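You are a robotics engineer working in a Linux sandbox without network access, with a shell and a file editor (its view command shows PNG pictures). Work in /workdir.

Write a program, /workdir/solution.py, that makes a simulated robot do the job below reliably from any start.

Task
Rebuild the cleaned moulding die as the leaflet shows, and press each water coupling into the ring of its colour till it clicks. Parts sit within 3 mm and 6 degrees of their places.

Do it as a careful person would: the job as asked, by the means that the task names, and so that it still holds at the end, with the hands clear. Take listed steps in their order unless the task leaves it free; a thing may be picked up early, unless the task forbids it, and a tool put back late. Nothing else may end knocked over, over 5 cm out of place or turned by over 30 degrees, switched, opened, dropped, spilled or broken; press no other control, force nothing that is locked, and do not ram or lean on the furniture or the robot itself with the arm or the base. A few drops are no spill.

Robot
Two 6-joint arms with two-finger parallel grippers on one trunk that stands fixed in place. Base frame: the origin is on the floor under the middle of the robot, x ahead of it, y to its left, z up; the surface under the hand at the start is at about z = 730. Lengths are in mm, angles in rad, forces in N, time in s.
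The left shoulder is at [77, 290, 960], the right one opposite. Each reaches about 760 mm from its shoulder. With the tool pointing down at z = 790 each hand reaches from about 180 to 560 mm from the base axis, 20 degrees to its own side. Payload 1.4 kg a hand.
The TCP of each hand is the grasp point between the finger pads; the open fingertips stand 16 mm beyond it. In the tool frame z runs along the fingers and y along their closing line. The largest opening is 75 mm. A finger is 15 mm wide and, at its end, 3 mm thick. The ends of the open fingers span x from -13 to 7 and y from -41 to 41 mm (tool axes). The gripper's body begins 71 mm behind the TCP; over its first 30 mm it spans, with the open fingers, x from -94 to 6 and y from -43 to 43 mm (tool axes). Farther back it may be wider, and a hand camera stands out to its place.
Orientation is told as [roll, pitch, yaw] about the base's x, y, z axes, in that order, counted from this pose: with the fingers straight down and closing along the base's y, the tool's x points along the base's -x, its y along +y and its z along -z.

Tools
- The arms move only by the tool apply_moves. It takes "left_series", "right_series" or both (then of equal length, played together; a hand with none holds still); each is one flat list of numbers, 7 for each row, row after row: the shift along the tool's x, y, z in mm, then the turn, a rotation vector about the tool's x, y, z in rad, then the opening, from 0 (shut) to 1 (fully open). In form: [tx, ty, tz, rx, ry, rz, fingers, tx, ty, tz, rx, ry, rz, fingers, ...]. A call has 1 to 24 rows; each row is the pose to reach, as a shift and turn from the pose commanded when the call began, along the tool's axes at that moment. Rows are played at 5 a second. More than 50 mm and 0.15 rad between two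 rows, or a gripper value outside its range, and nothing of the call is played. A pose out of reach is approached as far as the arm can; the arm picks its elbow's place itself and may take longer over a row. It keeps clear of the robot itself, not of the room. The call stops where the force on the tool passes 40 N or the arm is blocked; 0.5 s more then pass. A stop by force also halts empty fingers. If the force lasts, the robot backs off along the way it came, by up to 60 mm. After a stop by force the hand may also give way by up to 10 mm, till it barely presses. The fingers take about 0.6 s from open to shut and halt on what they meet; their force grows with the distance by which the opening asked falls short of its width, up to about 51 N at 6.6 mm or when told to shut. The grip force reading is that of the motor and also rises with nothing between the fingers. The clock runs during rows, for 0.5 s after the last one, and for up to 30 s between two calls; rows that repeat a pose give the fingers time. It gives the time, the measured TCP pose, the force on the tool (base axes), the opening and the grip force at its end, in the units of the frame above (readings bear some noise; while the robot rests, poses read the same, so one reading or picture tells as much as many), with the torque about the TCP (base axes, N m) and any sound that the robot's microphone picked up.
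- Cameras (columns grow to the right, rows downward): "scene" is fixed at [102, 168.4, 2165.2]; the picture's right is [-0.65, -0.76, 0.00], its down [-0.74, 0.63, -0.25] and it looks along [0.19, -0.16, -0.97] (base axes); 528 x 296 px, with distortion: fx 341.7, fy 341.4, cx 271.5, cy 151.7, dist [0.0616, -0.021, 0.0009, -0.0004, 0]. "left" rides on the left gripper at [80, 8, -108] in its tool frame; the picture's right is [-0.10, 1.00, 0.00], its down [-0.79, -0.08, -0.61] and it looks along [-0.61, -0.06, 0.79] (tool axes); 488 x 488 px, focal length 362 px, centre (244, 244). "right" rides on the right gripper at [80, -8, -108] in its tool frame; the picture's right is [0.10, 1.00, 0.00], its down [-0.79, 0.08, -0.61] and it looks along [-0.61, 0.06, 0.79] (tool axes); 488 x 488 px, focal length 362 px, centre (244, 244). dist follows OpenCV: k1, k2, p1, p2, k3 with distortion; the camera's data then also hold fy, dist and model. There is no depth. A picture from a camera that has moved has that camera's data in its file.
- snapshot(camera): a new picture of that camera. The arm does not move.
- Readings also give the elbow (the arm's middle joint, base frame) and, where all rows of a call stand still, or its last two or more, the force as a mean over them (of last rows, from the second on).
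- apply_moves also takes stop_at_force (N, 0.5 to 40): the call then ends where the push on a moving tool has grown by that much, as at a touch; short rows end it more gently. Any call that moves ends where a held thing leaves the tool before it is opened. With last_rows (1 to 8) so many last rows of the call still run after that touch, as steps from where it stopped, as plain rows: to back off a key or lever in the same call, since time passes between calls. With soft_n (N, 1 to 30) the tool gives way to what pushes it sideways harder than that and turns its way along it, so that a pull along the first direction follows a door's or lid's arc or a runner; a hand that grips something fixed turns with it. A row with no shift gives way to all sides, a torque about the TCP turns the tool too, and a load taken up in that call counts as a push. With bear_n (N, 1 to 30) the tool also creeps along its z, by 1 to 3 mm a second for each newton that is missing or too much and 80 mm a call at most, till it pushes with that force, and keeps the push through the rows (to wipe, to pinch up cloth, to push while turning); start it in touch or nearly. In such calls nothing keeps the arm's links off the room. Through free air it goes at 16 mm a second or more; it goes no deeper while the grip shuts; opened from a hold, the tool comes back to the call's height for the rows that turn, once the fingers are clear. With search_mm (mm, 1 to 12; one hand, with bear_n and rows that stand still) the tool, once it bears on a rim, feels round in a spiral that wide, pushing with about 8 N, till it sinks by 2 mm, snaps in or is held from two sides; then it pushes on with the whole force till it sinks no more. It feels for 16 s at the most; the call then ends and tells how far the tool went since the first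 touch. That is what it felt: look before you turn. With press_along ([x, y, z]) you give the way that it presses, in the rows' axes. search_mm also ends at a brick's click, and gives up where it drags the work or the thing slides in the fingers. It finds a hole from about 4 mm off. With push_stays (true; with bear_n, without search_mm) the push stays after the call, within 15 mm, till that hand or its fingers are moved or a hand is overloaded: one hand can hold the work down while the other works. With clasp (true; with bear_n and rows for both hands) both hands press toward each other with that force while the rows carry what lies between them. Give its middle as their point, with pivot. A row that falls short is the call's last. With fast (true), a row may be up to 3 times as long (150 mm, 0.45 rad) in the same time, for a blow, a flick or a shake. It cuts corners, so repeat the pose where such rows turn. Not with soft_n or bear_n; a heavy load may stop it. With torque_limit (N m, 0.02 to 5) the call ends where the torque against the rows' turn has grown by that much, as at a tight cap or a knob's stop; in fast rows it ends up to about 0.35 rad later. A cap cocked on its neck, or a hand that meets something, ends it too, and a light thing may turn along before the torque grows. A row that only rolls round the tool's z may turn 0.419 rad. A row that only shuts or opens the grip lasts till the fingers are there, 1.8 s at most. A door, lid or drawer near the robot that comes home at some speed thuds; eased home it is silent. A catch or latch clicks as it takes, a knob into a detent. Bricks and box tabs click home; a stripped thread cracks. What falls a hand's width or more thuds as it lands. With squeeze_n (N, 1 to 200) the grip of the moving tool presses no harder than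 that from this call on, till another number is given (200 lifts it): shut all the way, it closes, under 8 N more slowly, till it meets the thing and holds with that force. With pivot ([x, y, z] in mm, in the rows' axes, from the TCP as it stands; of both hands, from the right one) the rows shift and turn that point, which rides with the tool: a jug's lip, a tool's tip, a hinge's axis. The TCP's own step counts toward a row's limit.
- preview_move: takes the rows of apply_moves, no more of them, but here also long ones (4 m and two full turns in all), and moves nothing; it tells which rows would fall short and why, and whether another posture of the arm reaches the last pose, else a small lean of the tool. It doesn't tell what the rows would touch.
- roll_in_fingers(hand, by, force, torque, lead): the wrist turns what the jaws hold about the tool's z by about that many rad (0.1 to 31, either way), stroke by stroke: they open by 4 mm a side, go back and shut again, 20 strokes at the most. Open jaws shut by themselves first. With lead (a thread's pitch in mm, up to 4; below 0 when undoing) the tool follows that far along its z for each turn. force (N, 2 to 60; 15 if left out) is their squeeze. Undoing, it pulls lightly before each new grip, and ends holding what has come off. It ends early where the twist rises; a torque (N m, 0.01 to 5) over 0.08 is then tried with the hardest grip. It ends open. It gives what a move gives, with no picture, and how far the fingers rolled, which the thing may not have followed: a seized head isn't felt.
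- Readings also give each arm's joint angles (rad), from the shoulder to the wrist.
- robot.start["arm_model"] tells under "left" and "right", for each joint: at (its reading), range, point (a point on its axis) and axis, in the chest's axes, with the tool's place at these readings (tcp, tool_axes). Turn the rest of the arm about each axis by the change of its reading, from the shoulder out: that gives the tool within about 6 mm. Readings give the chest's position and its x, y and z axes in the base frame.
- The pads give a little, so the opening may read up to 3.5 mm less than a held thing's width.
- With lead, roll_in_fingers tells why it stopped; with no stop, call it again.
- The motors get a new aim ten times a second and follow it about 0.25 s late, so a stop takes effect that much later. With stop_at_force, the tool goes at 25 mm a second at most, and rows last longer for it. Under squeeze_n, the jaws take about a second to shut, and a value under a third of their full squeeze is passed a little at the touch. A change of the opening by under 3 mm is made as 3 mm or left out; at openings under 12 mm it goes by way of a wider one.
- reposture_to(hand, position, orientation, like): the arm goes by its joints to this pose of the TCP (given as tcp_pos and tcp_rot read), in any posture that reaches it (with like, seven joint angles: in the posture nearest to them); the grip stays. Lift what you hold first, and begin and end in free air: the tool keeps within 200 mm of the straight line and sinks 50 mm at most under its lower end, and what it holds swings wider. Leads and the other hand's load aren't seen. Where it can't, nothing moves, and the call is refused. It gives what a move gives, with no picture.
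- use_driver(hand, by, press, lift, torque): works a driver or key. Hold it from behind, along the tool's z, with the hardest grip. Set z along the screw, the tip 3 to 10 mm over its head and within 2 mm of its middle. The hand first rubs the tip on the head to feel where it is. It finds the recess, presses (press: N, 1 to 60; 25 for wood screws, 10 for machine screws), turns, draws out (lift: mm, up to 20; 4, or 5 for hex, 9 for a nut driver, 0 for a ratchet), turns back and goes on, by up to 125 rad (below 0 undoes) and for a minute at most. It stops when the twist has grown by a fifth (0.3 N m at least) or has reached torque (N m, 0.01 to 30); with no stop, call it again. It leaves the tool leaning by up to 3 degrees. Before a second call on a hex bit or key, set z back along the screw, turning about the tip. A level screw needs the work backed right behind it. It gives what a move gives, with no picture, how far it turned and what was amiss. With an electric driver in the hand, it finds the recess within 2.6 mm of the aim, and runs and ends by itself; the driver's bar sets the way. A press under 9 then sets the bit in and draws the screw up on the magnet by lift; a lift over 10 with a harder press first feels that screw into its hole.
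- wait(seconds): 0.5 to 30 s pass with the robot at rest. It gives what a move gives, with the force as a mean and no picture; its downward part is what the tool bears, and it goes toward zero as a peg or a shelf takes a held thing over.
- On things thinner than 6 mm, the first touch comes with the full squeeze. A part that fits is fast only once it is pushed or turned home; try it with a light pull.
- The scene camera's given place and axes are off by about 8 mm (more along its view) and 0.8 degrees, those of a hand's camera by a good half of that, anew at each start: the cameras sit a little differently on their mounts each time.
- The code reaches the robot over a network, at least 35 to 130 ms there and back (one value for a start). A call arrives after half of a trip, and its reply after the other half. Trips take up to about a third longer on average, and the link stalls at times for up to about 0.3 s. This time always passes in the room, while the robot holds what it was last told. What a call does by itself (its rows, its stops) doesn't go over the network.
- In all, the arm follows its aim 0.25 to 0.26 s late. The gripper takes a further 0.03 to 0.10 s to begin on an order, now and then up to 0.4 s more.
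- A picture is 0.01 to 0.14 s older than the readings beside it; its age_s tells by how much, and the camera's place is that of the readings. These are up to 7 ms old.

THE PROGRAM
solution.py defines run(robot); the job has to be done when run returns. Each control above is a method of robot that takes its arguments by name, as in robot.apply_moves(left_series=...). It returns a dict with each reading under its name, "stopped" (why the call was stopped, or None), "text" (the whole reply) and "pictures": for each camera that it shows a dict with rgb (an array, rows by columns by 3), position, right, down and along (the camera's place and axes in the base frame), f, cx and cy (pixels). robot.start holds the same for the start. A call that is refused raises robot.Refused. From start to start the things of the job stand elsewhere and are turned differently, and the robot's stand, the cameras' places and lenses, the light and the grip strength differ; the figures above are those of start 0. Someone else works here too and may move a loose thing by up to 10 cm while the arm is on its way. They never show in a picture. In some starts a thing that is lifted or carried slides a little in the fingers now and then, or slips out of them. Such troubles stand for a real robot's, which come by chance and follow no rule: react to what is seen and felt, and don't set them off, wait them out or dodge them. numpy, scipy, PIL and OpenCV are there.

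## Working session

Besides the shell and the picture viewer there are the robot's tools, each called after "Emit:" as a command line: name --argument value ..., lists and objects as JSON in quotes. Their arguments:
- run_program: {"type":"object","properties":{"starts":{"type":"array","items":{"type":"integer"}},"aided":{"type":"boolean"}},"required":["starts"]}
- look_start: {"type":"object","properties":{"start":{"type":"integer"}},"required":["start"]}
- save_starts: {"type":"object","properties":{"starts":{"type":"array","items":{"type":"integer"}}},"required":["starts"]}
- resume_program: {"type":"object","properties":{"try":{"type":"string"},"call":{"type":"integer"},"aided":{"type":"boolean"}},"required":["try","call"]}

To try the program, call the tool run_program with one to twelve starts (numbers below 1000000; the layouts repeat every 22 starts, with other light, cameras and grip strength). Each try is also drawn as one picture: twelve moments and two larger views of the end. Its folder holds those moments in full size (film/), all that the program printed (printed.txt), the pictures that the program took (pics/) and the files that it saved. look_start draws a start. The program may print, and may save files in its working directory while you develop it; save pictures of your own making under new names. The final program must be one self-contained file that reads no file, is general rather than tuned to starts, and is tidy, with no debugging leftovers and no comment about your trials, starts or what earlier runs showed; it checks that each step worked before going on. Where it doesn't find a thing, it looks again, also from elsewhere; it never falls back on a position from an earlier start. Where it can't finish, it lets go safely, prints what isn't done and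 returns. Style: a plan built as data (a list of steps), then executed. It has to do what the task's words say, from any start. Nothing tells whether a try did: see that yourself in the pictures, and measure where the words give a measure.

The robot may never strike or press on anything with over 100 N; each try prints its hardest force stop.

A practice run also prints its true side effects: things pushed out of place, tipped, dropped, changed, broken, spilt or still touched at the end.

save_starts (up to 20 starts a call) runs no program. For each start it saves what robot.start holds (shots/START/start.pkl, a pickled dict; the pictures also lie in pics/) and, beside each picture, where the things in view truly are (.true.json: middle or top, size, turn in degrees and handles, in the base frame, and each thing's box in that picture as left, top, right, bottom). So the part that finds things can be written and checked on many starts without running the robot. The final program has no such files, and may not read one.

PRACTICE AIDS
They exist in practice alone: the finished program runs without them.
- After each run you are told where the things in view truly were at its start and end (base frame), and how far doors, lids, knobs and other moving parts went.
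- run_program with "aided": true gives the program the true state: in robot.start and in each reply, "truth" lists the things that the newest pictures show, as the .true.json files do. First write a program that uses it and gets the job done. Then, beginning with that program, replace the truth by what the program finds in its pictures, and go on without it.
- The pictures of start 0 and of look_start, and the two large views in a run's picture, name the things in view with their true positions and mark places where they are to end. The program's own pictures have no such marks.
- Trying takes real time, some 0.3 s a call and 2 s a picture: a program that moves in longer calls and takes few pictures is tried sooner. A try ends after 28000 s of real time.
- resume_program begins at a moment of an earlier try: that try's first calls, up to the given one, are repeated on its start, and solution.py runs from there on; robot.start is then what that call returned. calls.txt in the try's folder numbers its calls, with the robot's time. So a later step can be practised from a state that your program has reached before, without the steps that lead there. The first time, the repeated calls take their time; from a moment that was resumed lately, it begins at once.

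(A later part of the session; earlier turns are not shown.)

```bash
cd /workdir; wc -l src/*.py; cat mk.sh; cat dev_tail.py; cat sig.txt
```

```text
   107 src/a_geom.py
   149 src/b_arm.py
   213 src/c_solids.py
    46 src/d_bench.py
    37 src/d_parts.py
    61 src/e_hand.py
   178 src/f_view.py
    59 src/g_fit.py
   113 src/g_votes.py
   154 src/g_wsearch.py
   246 src/h_arm.py
    45 src/i_look.py
   193 src/j_grips.py
   121 src/k_bench.py
   347 src/l_job.py
  2069 total
#!/bin/sh
# [LIMIT=secs] [EXP=file] mk.sh 'ONLY list|{start:list}' 'RESUME path'
cd /workdir; { cat src/[a-w]_*.py; echo; echo "ONLY=${1:-None};RESUME=${2:-None};LIMIT=${LIMIT:-2700}"; cat sig.txt dev_tail.py $EXP; } > solution.py; python3 -m py_compile solution.py && (python3 -m pyflakes solution.py 2>/dev/null | head)


# ===== dev tail
import pickle,time,glob,traceback,re
np.set_printoptions(precision=1,suppress=True,linewidth=200,formatter=dict(float=lambda x:f'{x:.1f}'))
LOG=open('log.txt','w');SHEET=[];RECS=[];ST=dict(call=0,t=0,pic=0,tag='',job=None,step=0,truth=None);T0=time.time()
_print=print
def print(*a,**k): _print(*a,**k) if k else note('PRINT',*a)
def note(*a): print(f"[{ST['call']} {ST['t']:.0f}s]",*a,file=LOG,flush=True)
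class Spy:
    def __init__(s,r): s.r=r;s.start=r.start;s.Refused=r.Refused
    def __getattr__(s,n):
        def f(**k):
            if time.time()-T0>LIMIT: raise TimeoutError('LIMIT')
            ST['call']+=1;r=getattr(s.r,n)(**k);ST['t']=r.get('time',ST['t'])
            if n=='snapshot': ST['pic']=ST['call'];ST['truth']=r.get('truth')
            t=r['text']
            if n=='preview_move':
                if 'fall short' in t: note('PREVIEW',t[:260].replace('\n',' '))
            elif r.get('stopped') or re.search('heard|reach|crack',t): note('TEXT',n,r.get('stopped'),'|',' '.join(l for l in t.split('\n') if not re.match('(left|right)_|chest|time',l))[:300])
            ST['last']=r if n!='preview_move' and n!='snapshot' else ST.get('last')
            return r
        return f
def _crop(v,c,size,k):
    z=unit(c-v.eye);x=unit(cross(z,v.camera[:3,1]));y=cross(z,x);t=(np.arange(int(size*k))-size*k/2)/k
    im=cv2.remap(v.rgb,v.project(c+t[None,:,None]*x+t[:,None,None]*y).astype(np.float32),None,cv2.INTER_CUBIC)
    return (255*(im/255.)**.7).astype(np.uint8),lambda Q:np.c_[(d:=(Q-v.eye)*(norm(c-v.eye)/((Q-v.eye)@z))[:,None])@x,d@y]*k+size*k/2
def shot(thing,view,text):
    size=max(60,2.6*thing.shape.reach);im,to=_crop(view,thing.middle,size,160/size);im=cv2.resize(im,(160,160))
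    for p in np.rint(to(thing.outline(view.eye)[0][::2])).astype(int):
        if 0<=p[0]<160 and 0<=p[1]<160: im[p[1],p[0]]=(0,255,0)
    cv2.putText(im,text,(2,11),0,.38,(255,255,0));SHEET.append(im)
def wrapf(owner,name,after=None,before=None):
    f=owner[name] if isinstance(owner,dict) else getattr(owner,name)
    def g(*a,**k):
        b=before(*a,**k) if before else None
        r=f(*a,**k)
        if after: after(r,b,*a,**k)
        return r
    if isinstance(owner,dict): owner[name]=g
    else: setattr(owner,name,g)
def die_at():
    d=np.mean([inv(a.cal.foot(a.cal.x))[:2,3] for a in ST['job'].arms],0);return np.r_[np.round((d-[28,20])/50)*50+[28,20],773]
def versus(name,pose):
    T=[(norm(np.array(t['centre'])-die_at()-pose[:3,3]),i) for i,t in enumerate(ST['truth'] or []) if t['name']==name]
    if not T: return ''
    t=ST['truth'][min(T)[1]];e=pose[:3,3]-(np.array(t['centre'])-die_at());h=unit(-ST['job'].active.tool[:3,0]*[1,1,0])
    return f"ERR {np.array([e@h,e@cross(EZ,h),e[2]])} tilt {np.degrees(np.arccos(np.clip(pose[2,2],-1,1))):.0f}/{t['tilt']}"
def _bf(r,b,thing,view,*a):
    name=next(n for n,s in SHAPES.items() if s is thing.shape);W=ST['job'].active.tool@r[0] if ST['tag']=='hand' else r[0]
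    d=difference(r[0],thing.pose);note('  fit',ST['tag'],'pic',ST['pic'],f'share {r[1]:.2f}','d',d[:3],np.degrees(d[3:]),'at',r[0][:3,3],versus(name,W));shot(Thing(thing.shape,r[0]),view,f"{ST['pic']} {ST['tag']} {r[1]:.2f}")
    RECS.append(dict(tag=ST['tag'],pic=ST['pic'],camera=view.camera,prior=thing.pose,fit=r[0],share=r[1],name=next(n for n,s in SHAPES.items() if s is thing.shape),side=ST['job'].active.side,gap=ST['job'].active.gap,mount=ST['job'].active.cal.mount(),truth=ST['truth'],tool=ST['job'].active.tool,die=die_at()))
wrapf(globals(),'two_fits',lambda r,*a:_bf((r[1] if r[1][1]>max(r[0][1]+.15,.62) else r[0]) if ST['tag']=='hand' else max(r,key=lambda f:f[1]),*a))
for _o,_n,_t in ((Bench,'confirm','see'),(Load,'measure','hand')): wrapf(_o,_n,before=lambda *a,_t=_t,**k:ST.update(tag=_t))
wrapf(Bench,'align',lambda r,b,s,v,rough,bl:ST['job'].explored and note('  align',rough,r[0],'moved',apply(v.camera@inv(b),g:=v.ground([244,200],0) if v.eye[2]>40 else v.eye)-g),lambda s,v,*a:v.camera)
wrapf(Arm,'creep',lambda r,b,s,tool,p,*a,**k:note('  crept',*a,*k,'to',tool[:3,3],'short',r,'calls',ST['call']-b,'F',s.reading('wrist_force')),lambda *a,**k:ST['call'])
wrapf(Arm,'grip',lambda r,b,s,o,*a,**k:note('  grip',round(o,1),'gap',s.gap,'N',s.reading('grip_force'),'miss',s.miss(TIPS) if hasattr(s,'miss') else ''))
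wrapf(Arm,'go',lambda r,*a,**k:r or note('  NO ROUTE',a[2][:3,3]))
wrapf(Job,'enter',lambda r,b,s,arm,load,tool,place:note('  enter',r,'tip xy off',(apply(arm.tool,load.tip)-apply(tool,load.tip))[:2],'depth',round(place.mouth-apply(arm.tool,load.tip)[2],1),'F',arm.reading('wrist_force')))
wrapf(Job,'take',lambda r,*a:note(' took',bool(r)),lambda s,p,m:note(' TAKE',p.name,p.middle,f"up{p.pose[2,2]:.2f} {m.arm.side} risk {m.risk:.2f} lean {np.arcsin(-m.tool[2,0]):+.2f} roll {m.tool[2,1]:+.2f} w{m.width:.0f}+{m.play:.0f} held",m.held[:3,3],'->',m.place.pose[:3,3],round(m.place.pose[2,2])))
wrapf(Job,'bring',lambda r,b,s,arm,load,place:note('  brought',r[0].pose[:3,3],f'lean {np.arcsin(-r[1][2,0]):+.2f}','early',round((r[1]@load.held)[2,3]-r[0].pose[2,3],1)))
wrapf(Job,'search_near',lambda r,b,s,arm,lost:note(' SEARCHED',lost.name,lost.middle,'new',[(p.name,p.middle.round(1).tolist(),round(float(p.pose[2,2]),2),round(float(p.merit),2)) for p in s.bench.loose if p not in b],'missing',s.bench.missing()),lambda s,*a:list(s.bench.loose))
def dump(job):
    T=lambda L:[(t.name,t.pose,2*t.shape.half) for t in L];b=job.bench
    return dict(step=ST['step'],call=ST['call'],t=ST['t'],loose=T(b.loose),fitted=T(b.fitted),furn=T(b.furniture),active=job.active and job.active.side,start={k:v for k,v in ST['start'].items()},
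        arms=[dict(cal={k:v for k,v in vars(a.cal).items() if k!='chain'},gain=a.lens.gain,**{k:v for k,v in vars(a).items() if k not in('robot','cal','chain','lens','reply')}) for a in job.arms])
def restore(robot,c):
    now=robot.start;robot.start=c['start'];ST['start']=c['start'];job=Job(robot);b=job.bench;b.furniture=[Thing(Box(z,'grey'),p,n) for n,p,z in c['furn']];b.ground=b.ground.plus(b.furniture)
    b.loose,b.fitted=([Thing(SHAPES[n],p,n) for n,p,z in c[k]] for k in('loose','fitted'));job.explored=True;job.active=None
    for a,d in zip(job.arms,c['arms']):
        d=dict(d);vars(a.cal).update(d.pop('cal'));a.lens.gain=d.pop('gain');vars(a).update(d);a.reply=now if 'left_tcp_pos' in now else robot.wait(seconds=.5)
        if a.side==c['active']: job.active=a
    ST.update(step=c['step'],call=c['call']);return job
def run(robot):
    ST['id']=SIG.get(tuple(np.round(robot.start['right_tcp_pos'],1))) if 'right_tcp_pos' in robot.start else None;only=ONLY.get(ST['id'],ONLY.get('else')) if isinstance(ONLY,dict) else ONLY
    robot=Spy(robot);res=[]
    try:
        if RESUME: job=ST['job']=restore(robot,pickle.load(open(RESUME,'rb')))
        else:
            ST['start']=dict(robot.start);job=ST['job']=Job(robot);job.survey()
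            note('found',len(job.bench.loose),[(p.name,p.middle.round().tolist(),round(float(p.merit),2)) for p in job.bench.loose if p.merit<.66],'real',round(time.time()-T0))
        for i,step in enumerate(PLAN):
            if i<ST['step'] or only and i not in only: continue
            ST['step']=i;pickle.dump(dump(job),open(f"ck{i}_{ST['call']}.pkl",'wb'));note('STEP',i,step.name,step.x,step.y,'real',round(time.time()-T0))
            d=job.fit(step);res.append('+' if d else f'[{i}]');note('RESULT',d)
        job.park()
    except Exception:
        note(traceback.format_exc());_print(traceback.format_exc()[-400:])
    _print(''.join(res),'real',round(time.time()-T0),'cpu',round(time.process_time()),'MB',__import__('resource').getrusage(0).ru_maxrss//1024)
    S=SHEET+[np.zeros((160,160,3),np.uint8)]*(-len(SHEET)%10)
    for k in range(0,len(S),60): cv2.imwrite(f'sheet{k//60}.jpg',np.vstack([np.hstack(S[i:i+10]) for i in range(k,min(k+60,len(S)),10)])[...,::-1])
    pickle.dump(RECS,open('recs.pkl','wb'))
SIG={(246.6, -479.4, 965.7): 0, (289.6, -421.1, 965.1): 1, (291.6, -417.1, 961.6): 2, (261.0, -466.6, 964.6): 3, (286.5, -423.9, 963.4): 4, (349.8, -180.5, 966.0): 5, (273.2, -445.6, 964.8): 6, (283.3, -433.7, 991.8): 7, (334.0, -210.4, 966.3): 8, (289.1, -422.3, 989.1): 9, (319.6, -92.3, 966.0): 10, (301.1, -398.2, 963.6): 11, (270.5, -451.9, 963.6): 12, (302.3, -400.2, 964.1): 13, (288.9, -419.3, 962.9): 14, (263.9, -462.9, 964.6): 15, (307.7, -376.1, 963.7): 16, (257.9, -465.3, 997.6): 17, (275.6, -448.6, 964.0): 18, (295.6, -412.4, 987.5): 19}
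```

```bash
cd /workdir; cat src/h_arm.py
```

```text
# -------------------------------------------------------------- moving an arm

ROWS_PER_CALL = 24
FRICTION = 1e-3 * np.array([4, 10.5, 9, 7, 3, 4])        # rad, by which the joints trail their command
GREATEST_LAG = 1e-3 * np.array([12, 40, 30, 20, 16, 12])
GAIN = 0.6


class Trouble(Exception):
    """A step did not go as planned."""


class Stopped(Trouble):
    """An arm did not get where it was told to go."""


def trunk_room(tools, shoulder):
    """How far the hand, at frames in the base frame, stays from the robot's cross-beam and its own foot."""
    points = apply(tools, [[0, 0, 0], [-44, 0, -70], [-44, 0, -220], [80, 0, -108]])
    beam = np.hypot(np.maximum(points[..., 0] - 145, 0), points[..., 2] - 840) - [72, 96, 126, 48]
    return np.minimum(beam, norm(points[..., :2] - shoulder[:2]) - [135, 160, 150, 100]).min(-1)


class Arm:
    """One arm, moved in world coordinates through its calibration."""

    def __init__(self, robot, side, base):
        self.robot, self.side, self.sign = robot, side, 1 if side == "left" else -1
        self.reply, self.chain = robot.start, Chain(robot.start, side)
        picture = robot.start["pictures"][side]
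        self.lens = Lens(picture)
        self.cal = Calibration(self.chain, inv(self.read) @ picture_frame(picture), base)
        self.posture = self.command = self.q            # where the joints should be, and what they are told
        self.lags, self.trend, self.clicks = np.array([-FRICTION, FRICTION]), np.zeros(6), 0
        self.force, self.point = 0.0, np.zeros(3)       # the upward force (N) that a point of the tool exerts
        self.opening, self.in_step, self.refused = OPENING, True, []

    def reading(self, name):
        return np.array(self.reply[f"{self.side}_{name}"], float)

    @property
    def read(self):
        return frame(Rotation.from_euler("xyz", self.reading("tcp_rot")).as_matrix() @ DOWN, self.reading("tcp_pos"))

    @property
    def q(self):
        return self.chain.inverse(self.read)

    @property
    def gap(self):
        return float(self.reading("finger_gap"))

    @property
    def empty(self):
        return self.gap < 3

    @property
    def tool(self):
        return self.cal.tool(self.q, self.trend)

    @property
    def aim(self):
        """Where the tool was last told to be."""
        return self.cal.tool(self.posture)

    @property
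    def foot(self):
        return apply(self.cal.foot(self.cal.x), self.chain.shoulder)

    def radial(self, point):
        return np.arctan2(*(point - self.foot).T[1::-1])

    def rows(self, commands):
        moves = inv(self.chain.forward(self.command)) @ self.chain.forward(commands)
        turns = turn_of(moves[:, :3, :3])
        for before, after in zip(turns, turns[1:]):
            if norm(after - before) > np.pi:
                after -= 2 * np.pi * unit(after)
        table = np.c_[moves[:, :3, 3], turns, np.full(len(moves), self.opening / OPENING)]
        return {f"{self.side}_series": table.ravel().tolist()}

    def send(self, commands, **options):
        """Gives the joints their commands, one a row."""
        commands = np.asarray(commands)
        while len(commands):
            count = max(1, (np.abs(commands[:ROWS_PER_CALL] - self.command).sum(1) < 2.5).cumprod().sum())
            self.reply = self.robot.apply_moves(**self.rows(commands[:count]), **options)
            self.command, commands = commands[count - 1], commands[count:]
            self.clicks += bool(re.search("heard.*(snap|click)", self.reply["text"]))
            if self.reply["stopped"] or "out of reach" in self.reply["text"]:
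                self.lose_command()
                raise Stopped(f"the {self.side} arm: {self.reply['stopped'] or 'fell short'}")
        if self.opening == 0 and self.empty:
            raise Trouble(f"the {self.side} hand is empty")

    def play(self, postures):
        """Goes through postures, one a row; each joint is told more by what friction and load take from it."""
        postures = np.asarray(postures)
        trends = np.array(list(itertools.accumulate(np.diff([self.posture, *postures], axis=0) / 0.003,
                                                    lambda trend, step: np.clip(trend + step, -1, 1), initial=self.trend)))
        self.posture, self.trend = postures[-1], trends[-1]
        self.send(postures + trends[1:] * FRICTION + self.force * self.chain.give(postures, self.point))

    def servo(self, posture):
        """One small step to a posture; the joints' lags, backward and forward, are learnt from what they fall short."""
        before = self.q
        ways = np.sign(posture - before) * (np.abs(posture - before) > 0.0006)
        shares = np.array([1 - ways, 1 + ways]) / 2
        self.posture = posture
        self.send([posture + (shares * self.lags).sum(0) + self.force * self.chain.give(posture, self.point)])
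        self.trend = np.clip(self.trend + (self.q - before) * np.abs(ways) / 0.003, -1, 1)
        self.lags = np.clip(self.lags + GAIN * (shares == 1) * (posture - self.q), -GREATEST_LAG, GREATEST_LAG)

    def bear(self, force, rows=2):
        """Changes the upward force at the tool's loaded point, where it stands."""
        change, self.force = (force - self.force) * self.chain.give(self.posture, self.point), force
        self.send(self.command + np.linspace(0, 1, rows + 1)[1:, None] * change)

    def lose_command(self):
        """After the robot has moved by itself, the measured pose has to stand in for the commanded one."""
        self.posture = self.command = self.q
        self.force, self.trend, self.in_step = 0.0, np.zeros(6), False

    def regain_command(self):
        tool = self.chain.forward(self.command)
        with contextlib.suppress(self.robot.Refused):
            self.reply = self.robot.reposture_to(
                hand=self.side, position=tool[:3, 3].tolist(), like=self.reading("joint angles").tolist(),
                orientation=Rotation.from_matrix(tool[:3, :3] @ DOWN).as_euler("xyz").tolist())
            self.in_step = True

    def way(self, start, end, pace):
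        """Postures along a line in joint space, at most pace mm apart."""
        ends = self.chain.forward(np.linspace(start, end, 9))
        moves = difference(ends[1:], ends[:-1])
        count = 8 * max(norm(moves[:, :3]).max() / pace, norm(moves[:, 3:]).max() / 0.12)
        return np.linspace(start, end, int(max(count, np.abs(end - start).max() / 0.13)) + 2)[1:]

    def line(self, start, end, pace):
        """Postures along a straight line between two frames."""
        move = difference(end, start)
        count = int(max(norm(move[:3]) / pace, norm(move[3:]) / 0.08)) + 1
        return self.cal.joints(nudged(start, np.arange(1, count + 1)[:, None] / count * move))

    def slide(self, tool, pace=5.0):
        """Moves along a straight line."""
        self.play(self.line(self.aim, tool, pace))

    def go(self, tool, heights, load=np.zeros((0, 3))):
        """Travels to a frame over whatever stands in the way; False if no way is found."""
        if not self.in_step:
            self.regain_command()
        for start, up, *across, down in itertools.islice(self.routes(tool, heights, load), 5):
            postures = [*self.line(start, up, 20)]
            for q in self.cal.joints(np.array(across)):
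                postures += [postures[-1], *self.way(postures[-1], q, 25 if len(load) else 40)]
            postures += [postures[-1]] * 2 + [*self.line(across[-1], down, 15)] + [self.cal.joints(down)] * 2
            some = np.array(postures)[np.linspace(0, len(postures) - 1, 20).astype(int)]
            if "fall short" not in self.robot.preview_move(**self.rows(some))["text"]:
                self.lags = np.array([-FRICTION, FRICTION])
                with contextlib.suppress(Stopped):
                    self.play(postures)
                    return True
                break
        self.refused.append(tool)
        return False

    def bent(self, tool, point, kept):
        """A posture that has a point of the tool where this frame has it, with the coarse joints as in another.

        The first joint has play and the elbow jumps as it breaks loose, so shoulder and wrist do the fine work.
        """
        posture, foot = self.cal.joints(tool), self.cal.foot(self.cal.x)[:3, :3]
        levers = self.chain.levers(posture + self.cal.x[:6], point) @ foot.T
        fine = [1, 3, 4] if abs(np.linalg.det(unit(levers[[1, 3, 4]]))) > 0.45 else [1, 2, 4]
        coarse = [0, 5] + [2] * (2 not in fine)
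        posture[coarse] = kept[coarse]
        for _ in range(2):
            lack = apply(tool, point) - apply(self.cal.tool(posture, self.trend), point)
            posture[fine] += np.linalg.solve(levers[fine].T, lack)
        return posture

    def poise(self, hover, tool, point):
        """Goes to a frame, with the coarse joints already as they have to be at another one nearby."""
        posture = self.bent(hover, point, self.cal.joints(tool))
        self.play([*self.way(self.posture, posture, 8), posture])

    def creep(self, tool, point, pace=3.0, within=0.7, yielding=False):
        """Steers a point of the tool along a line to where a frame has it; how far it stays short.

        It gives up against about 1.4 N for each mm of pace. If yielding, it goes straight down from wherever it is pushed.
        """
        end, stalls = apply(tool, point), 0
        line = end - apply(self.aim, point)
        way = -EZ if yielding else unit(line) * (norm(line) > pace)
        for _ in range(int(2 * norm(line) / pace) + 8):
            lack = end - apply(self.tool, point)
            aside = (lack - lack @ way * way) * yielding
            if norm((lack - aside) / [within, within, 0.7]) < 1 or stalls > 3:
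                break
            self.servo(self.bent(shifted(tool, -aside - max(lack @ way - pace, 0) * way), point, self.q))
            stalls = 0 if norm((end - apply(self.tool, point) - lack) * (np.abs(way) if yielding else 1)) > 0.25 else stalls + 1
        return end - apply(self.tool, point)

    def relax(self):
        """Takes off whatever the joints push with."""
        self.force = 0.0
        self.servo(self.q)

    def grip(self, opening, rows=3):
        self.opening = float(np.clip(opening, 0, OPENING))
        self.send([self.command] * rows)

    def look(self):
        picture = self.robot.snapshot(camera=self.side)["pictures"][self.side]
        mount = self.cal.mount()
        view = View(picture["rgb"], self.lens, self.tool @ mount, self.lens.free(mount, self.gap))
        view.readings = self.q, self.trend
        return view

    def can_reach(self, tools, least=0.05):
        """Whether the joints have room at these frames, the hand is clear of the robot and none was refused."""
        room = trunk_room(inv(self.cal.foot(self.cal.x)) @ tools, self.chain.shoulder)
        good = (self.cal.margin(tools) > least) & (room > 0)
        close = good & (room < 60)
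        if close.any():
            good[close] = trunk_room(self.chain.forward(self.cal.joints(tools[close])), self.chain.shoulder) > 0
        for refused in self.refused if least > 0 else []:
            good &= (norm(tools[:, :3, 3] - refused[:3, 3]) > 60) | ((tools[:, :3, :3] * refused[:3, :3]).sum((1, 2)) < 2.9)
        return good

    def routes(self, tool, heights, load):
        """Yields frames to pass on the way to a frame: up, across and down, no higher than needed."""
        start, points = self.aim, np.vstack([hand_points(max(self.opening, self.gap), self.cal.mount()), load])
        heights, bearing = heights.grown(8), (self.radial(start[:3, 3]) + self.radial(tool[:3, 3])) / 2
        middle = frame(tool_axes(bearing, 0.15), self.foot + 330 * (turn(bearing * EZ) @ EX))
        for level in (-20, 5, 30, 50, 70, 90, 110, 135, 160):
            up, over = (shifted(T, max(level - T[2, 3], 0) * EZ) for T in (start, tool))
            middle[2, 3] = max(level, 100)
            for across in ([up, over], [up, middle, over]):
                corners = self.cal.joints(np.array(across))
                passed = self.cal.tool(np.vstack([np.linspace(a, b, 50) for a, b in zip(corners, corners[1:])]))
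                if self.can_reach(passed[3:], 0.0).all() and heights.headroom(apply(passed, points)).min() > 13:
                    yield [start, *across, tool]
```

```bash
cd /workdir; cat src/l_job.py
```

```text
# -------------------------------------------------------------------- the job

@dataclass(frozen=True)
class Step:
    """A part goes depth mm deep into the hole at (x, y), whose mouth is at the given height."""

    name: str
    x: float
    y: float
    depth: float
    mouth: float = 0.0
    click: bool = False


PLAN = [*(Step(f"{metal} insert", 0, y, 16) for metal, y in (("copper", 60), ("steel", 0), ("brass", -60))),
        *(Step("short core pin", -12, y, 15, 14) for y in (-60, 0, 60)),
        *(Step("tall core pin", 12, y, 15, 14) for y in (-60, 0, 60)),
        *(Step("lock block", 0, y, 15) for y in (108, -108)),
        Step("sprue bush", -54, 0, 18),
        *(Step(f"{colour} water coupling", x, y, 12, click=True) for colour, x, y in RINGS),
        *(Step("thick guide pillar" if r > 8 else "guide pillar", x, y, 20) for x, y, r in PILLAR_HOLES)]

# Views of the die that calibrate an arm: distance, heading, lean and roll of the hand.
FIRST_LOOKS = [(400, 0.3, 0.3, 0), (300, 1.1, 0.1, 0.25), (280, 0.5, 0.55, 0), (290, -0.8, 0.1, -0.3),
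               (270, -0.5, 0.5, 0.3), (280, 0.2, -0.15, 0), (280, 1.0, 0.3, -0.35)]
BENCH_AREA = [-226, -540], [250, 540]
TIPS = np.array([1.0, 0, 10])


def unexplored():
    """Heights that allow for anything on the bench and for the leaflet behind it."""
    x, y = (corner + np.arange(size) for corner, size in zip(Heights.CORNER, Heights.SIZE))
    leaflet = np.minimum(TABLE + (x[:, None] - 115) * 1.96, 230) * (np.abs(y) < 330)
    return Heights(np.maximum(45, leaflet).astype(np.float32))


class Job:
    def __init__(self, robot):
        self.base = frame(p=[-428, -20, TABLE - BENCH_HEIGHT])
        self.arms = [Arm(robot, side, self.base) for side in ("left", "right")]
        self.bench, self.active, self.views = Bench([step.name for step in PLAN]), self.arms[1], []
        self.explored = False

    # Getting about

    def heights(self, without=None):
        return self.bench.heights(without) if self.explored else unexplored()

    def park(self):
        arm, self.active = self.active, None
        if arm:
            arm.go(arm.cal.base @ frame(tool_axes(0.5 * arm.sign, 0.1), [280, 470 * arm.sign, 930]), self.heights())

    def go(self, arm, tool, load=None):
        """Moves an arm to a frame, with the other one out of its way; False if no way is found."""
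        if self.active is not arm:
            self.park()
        self.active = arm
        return arm.go(tool, self.heights(load.part), load.points) if load else arm.go(tool, self.heights())

    # Looking

    def calibrate(self, arm):
        """Learns from pictures of the die where the arm and its camera truly are."""
        arm.cal.base, views, target = self.base, [], 15 * arm.sign * EY
        for distance, heading, lean, roll in FIRST_LOOKS * 2:
            if len(arm.cal.samples) == len(FIRST_LOOKS):
                break
            tools = viewpoints(arm, target, distance + steps(-40, 40, 40), self.heights(), steps(-0.2, 0.6, 0.1),
                               [roll * arm.sign], 30 if views else 45)
            wanted = tool_axes(arm.radial(target) + heading * arm.sign, lean, roll * arm.sign)
            unlike = norm(turn_of(tools[:, :3, :3] @ wanted.T))
            unlike += np.abs(norm(apply(tools, arm.cal.mount()[:3, 3]) - target) - distance) / 200
            if not any(self.go(arm, tool) for tool in tools[np.argsort(unlike)[:4]]):
                continue
            view = arm.look()
            guess, covariance = view.camera, find_die(view)
            if covariance is None:
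                continue
            if not self.views + views:
                error, spot = view.camera @ inv(guess), view.ground(view.lens.centre, 0)
                arm.cal.base = (frame(turn(turn_of(error[:3, :3]) * EZ), spot)
                                @ frame(p=-apply(inv(error), spot) * [1, 1, 0]) @ self.base)
            arm.cal.learn(*view.readings, view.camera, covariance)
            views.append(view)
        if len(views) < 4:
            raise Trouble(f"the {arm.side} camera does not find the die")
        fingers = View(np.mean([view.rgb for view in views], 0), arm.lens, arm.cal.mount(), np.full(arm.lens.size, 255, np.uint8))
        covariance = align_camera(fingers, finger_outline(), (8, 5, 3, 2, 2), (3, 0.01))[2]
        arm.cal.learn_mount(fingers.camera, covariance)
        self.base = arm.cal.foot(arm.cal.x)
        return views

    def look_over(self, arm, x, y, count, distances):
        """Pictures of the bench at these spots, from many sides."""
        spots = np.c_[x, y, 0 * x]
        spots[:, 2] = self.bench.ground.at(spots) + 10
        tools = viewpoints(arm, spots[::len(spots) // 35 + 1], distances, self.heights())
        return [self.bench.look(arm) for tool in tour(arm, tools, spots, self.bench.heights(), count) if self.go(arm, tool)]

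    def look_over_side(self, arm):
        x, y = combinations(np.arange(-220, 215, 30), np.arange(-30, 520, 30) * arm.sign)
        beside = (np.abs(x) > 80) | (np.abs(y) > 130) | self.explored
        arm.opening = OPENING
        return self.look_over(arm, x[beside], y[beside], 12, [270, 340])

    def survey(self):
        """Calibrates both arms and finds all the parts."""
        for arm in self.arms:
            views = self.calibrate(arm)
            views += self.look_over_side(arm)
            arm.cal.local = np.eye(4)
            for view in views:
                view.camera = arm.cal.tool(*view.readings) @ arm.cal.mount()
                self.bench.align(view, False, self.bench.things())
            balance(views)
            self.views += views
        bench = self.bench
        bench.furniture = find_furniture(self.views)
        bench.ground = bench.ground.plus(bench.furniture)
        bench.search(self.views, *BENCH_AREA)
        self.explored, self.views = True, []

    def search_near(self, arm, lost, reach=130):
        """Looks afresh at the bench round a part that is no longer as it was, and finds again what is missing."""
        bench, spot = self.bench, lost.middle[:2]
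        x, y = combinations(*[c + steps(-reach, reach, 26) for c in spot])
        near = (np.hypot(x - spot[0], y - spot[1]) < reach) & (x > -230) & (x < 215)
        arm.opening = OPENING
        views = self.look_over(arm, x[near], y[near], 7, [220, 290])
        bench.loose.remove(lost)
        bench.search(views, np.maximum(spot - reach - 20, [-230, -600]), spot + reach + 20, lost)

    def search_all(self):
        """Looks over the whole bench again."""
        views = [view for arm in self.arms for view in self.look_over_side(arm)]
        self.bench.search(views, *BENCH_AREA)

    # Carrying

    def clear_above(self, arm, tool, direction, least, load=None):
        """The nearest frame back along a direction at which the hand can shake without touching anything."""
        points = hand_points(arm.opening, arm.cal.mount())
        points = np.vstack([hand_points(load.width, arm.cal.mount()), load.points]) if load else points
        tools = shifted(tool, steps(least, least + 90, 3)[:, None] * direction)
        clear = self.heights(load and load.part).grown(6).headroom(apply(tools, points)) > 9
        return tools[clear.argmax() if clear.any() else -1]

    def back_off(self, arm, load=None):
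        """Draws the hand up after a stop."""
        with contextlib.suppress(Trouble):
            arm.slide(self.clear_above(arm, arm.aim, way_out(arm.aim), 25, load), 6)

    def take(self, part, move):
        """Picks a part up; None if it turns out not to be as the move assumes."""
        arm, before = move.arm, part.pose
        arm.opening = min(move.width + 2 * move.play, OPENING)
        hover = self.clear_above(arm, move.tool, way_out(move.tool), 25)
        if not self.go(arm, hover):
            return None
        if not self.bench.confirm(part, self.bench.look(arm)):
            self.search_near(arm, part)
            return None
        if norm(difference(part.pose, before) * [1, 1, 1, 20, 20, 20]) > 3.5:
            return None
        hover, tool = part.pose @ inv(before) @ np.array([hover, move.tool])
        arm.settle(hover, TIPS)
        arm.creep(tool, TIPS)
        if norm(arm.miss(TIPS)) > 4:
            raise Trouble(f"something is in the way at the {part.name}")
        shift = apply(inv(arm.tool), part.middle) - move.held[:3, 3]
        load = Load(part, shifted(move.held, shift * [1, 0, 1]), move.width)
        arm.grip(0, 3)
        if not -4.5 < arm.gap - move.width < 2.5:
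            raise Trouble(f"the grip on the {part.name} is not as it should be")
        arm.point, load.rise = load.held[:3, 3], hover[2, 3] - tool[2, 3]
        return load

    def choose_put(self, arm, load, places, room):
        """The place and the tool's frame there that suit the way a part is held; it may be let go early."""
        grips, options = Grips([load.held], [load.width], [0]), [(np.inf, None, None)]
        for place in places:
            i, early = combinations(np.arange(len(place.poses)), [0, 1.5, 3] + [5, 8] * (place.depth > 0))
            poses = shifted(place.poses[i], early[:, None] * EZ)
            tools = poses @ inv(load.held)
            risks = rate(arm, poses, grips, room)[0][:, 0] + place.putting(grips)[i, 0] + 0.12 * early
            risks += 0.15 * np.abs(arm.cal.joints(tools) - arm.posture).max(1)
            options.append((risks.min(), place, tools[risks.argmin()]))
        return min(options, key=lambda option: option[0])[1:]

    def bring(self, arm, load, place):
        """Brings a part to rest just above a place, or else above any free one: (the place, the tool's frame there)."""
        room, part, looked = self.bench.room(load.part), load.part, False
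        for tries_left in range(5, -1, -1):
            place, tool = self.choose_put(arm, load, [place] if place else [], room)
            if not place:
                place, tool = self.choose_put(arm, load, stages(part.shape, self.bench.things(part)), room)
            if not place:
                break
            hover = self.clear_above(arm, tool, EZ, place.depth + 13, load)
            off = difference(hover, arm.tool)
            if looked and (norm(off[:2]) < 5 and norm(off[3:]) < 0.08 or not tries_left):
                arm.settle(hover, load.tip)
                return place, tool
            if looked and norm(off[:2]) < 15 and norm(off[3:]) < 0.2:
                arm.slide(shifted(hover, max(arm.aim[2, 3] - hover[2, 3], 0) * EZ))
            elif not self.go(arm, shifted(hover, max(70 - (hover @ arm.cal.mount())[2, 3], 0) * EZ), load):
                looked = False
                continue
            load.measure(arm, self.bench.look(arm, load))
            looked = True
        raise Trouble(f"no place for the {part.name} as it is held")

    def enter(self, arm, load, tool, place):
        """Feels a part into a hole, till the tool is as low as this frame has it; whether it got there."""
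        def short():
            return apply(arm.tool, load.tip)[2] - bottom

        bottom, light = apply(tool, load.tip)[2], arm.force
        arm.creep(shifted(tool, (place.mouth + 1 - bottom) * EZ), load.tip)
        arm.slide(shifted(tool, max(place.mouth - 7 - bottom, 0) * EZ), 2)
        if short() < place.mouth - bottom - 4:
            arm.slide(shifted(tool, -EZ), 3)
        if short() > 1:
            arm.play([arm.posture] * 4, light - 3.5)
        if short() > 2:
            arm.play([arm.posture] * 2, light)
            arm.feel(10)
        if short() > 2:
            load.measure(arm, self.bench.look(arm, load))
        return short() < 2 and (arm.tool @ load.held)[2, 2] > 0.994

    def press(self, arm):
        """Pushes straight down, harder and harder, till it clicks."""
        clicked = False
        for force in (8, 14, 20, 26, 32):
            clicked = clicked or "click" in arm.play([arm.posture] * 4, -force)
        arm.play([arm.posture] * 10, 0.0)
        return clicked

    def put(self, arm, load, place, click):
        """Puts a part down and lets go: the place that it went to, or None if it is still in the hand."""
        wanted, part = place, load.part
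        place, tool = self.bring(arm, load, place)
        if place.slack or not place.depth:
            arm.creep(tool, load.tip)
        elif click and place is wanted:
            if not self.enter(arm, load, shifted(tool, (place.depth - 7) * EZ), place):
                raise Trouble(f"the {part.name} does not go in")
            self.press(arm)
        elif not self.enter(arm, load, tool, place):
            raise Trouble(f"the {part.name} does not go in")
        if place.depth and not place.slack:
            arm.trim = np.zeros(6)
            arm.play([arm.q] * 2, 0.0)
        else:
            arm.play([arm.posture] * 2, 0.0)
        part.pose = frame((place.pose if place.slack else tool @ load.held)[:3, :3], place.pose[:3, 3])
        arm.grip(load.width + 10, 3)
        self.back_off(arm)
        return place

    def carry(self, part, move, click=False):
        """Takes a part and puts it down: the place that it went to, or None."""
        arm = move.arm
        try:
            load = self.take(part, move)
        except Trouble as trouble:
            print(trouble)
            arm.grip(move.width + 2 * move.play)
            self.back_off(arm)
            self.search_near(arm, part)
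            return None
        if not load:
            return None
        pick = arm.aim
        for place in [move.place] * 3 + [None] * 2:
            try:
                arm.play([arm.posture] * 2, weight(part.shape))
                arm.slide(shifted(arm.aim, load.rise * EZ), 6)
                return self.put(arm, load, place, click)
            except Trouble as trouble:
                print(trouble)
                if arm.empty:
                    break
        else:
            with contextlib.suppress(Trouble):
                self.go(arm, self.clear_above(arm, pick, EZ, 5, load), load)
        part.pose, arm.force = arm.tool @ load.held, 0.0
        arm.grip(load.width + 10)
        self.back_off(arm)
        self.search_near(arm, part)
        return None

    # The steps

    def seat(self, step):
        """The place at which a step's part belongs; a pin's hole is where its insert has come to lie."""
        shape, spot = SHAPES[step.name], np.array([step.x, step.y, step.mouth], float)
        for part in self.bench.fitted:
            for x, y, _ in getattr(part.shape, "holes", ()):
                off = apply(part.pose, [x, y, part.shape.half[2]]) - spot
                spot += np.clip(off, -0.5, 0.5) * [0.6, 0.6, 0] * (norm(off) < 5)
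        return Place(shape, frame(p=spot + (shape.half[2] - step.depth) * EZ), step.depth)

    def choose_move(self, name, seat):
        """The part of this name that is easiest to bring to a seat, and its first move."""
        bench, options = self.bench, []
        for staged in (False, True):
            for part in [part for part in bench.loose if part.name == name]:
                between = stages(part.shape, bench.things(part)) if staged else []
                move = first_move(self.arms, part, [seat], between, bench.room(part))
                options += [(part, move)] if move else []
            if any(move.risk < 1.7 for _, move in options):
                break
        return min(options, key=lambda option: option[1].risk, default=(None, None))

    def fit(self, step):
        """Carries out one step; whether its part is seen in its place."""
        bench, seat, searched = self.bench, self.seat(step), False
        for arm in self.arms:
            arm.refused.clear()
        for _ in range(12):
            part, move = self.choose_move(step.name, seat)
            if not move:
                if searched or step.name not in bench.missing():
                    return False
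                searched = True
                self.search_all()
                continue
            place = self.carry(part, move, step.click and move.place is seat)
            if place and not bench.confirm(part, bench.look(move.arm), place):
                self.search_near(move.arm, part)
            if bench.accept(step.name, seat):
                return True
        return False


def run(robot):
    job = Job(robot)
    job.survey()
    for step in PLAN:
        if not job.fit(step):
            print("not done:", step.name)
    job.park()
```

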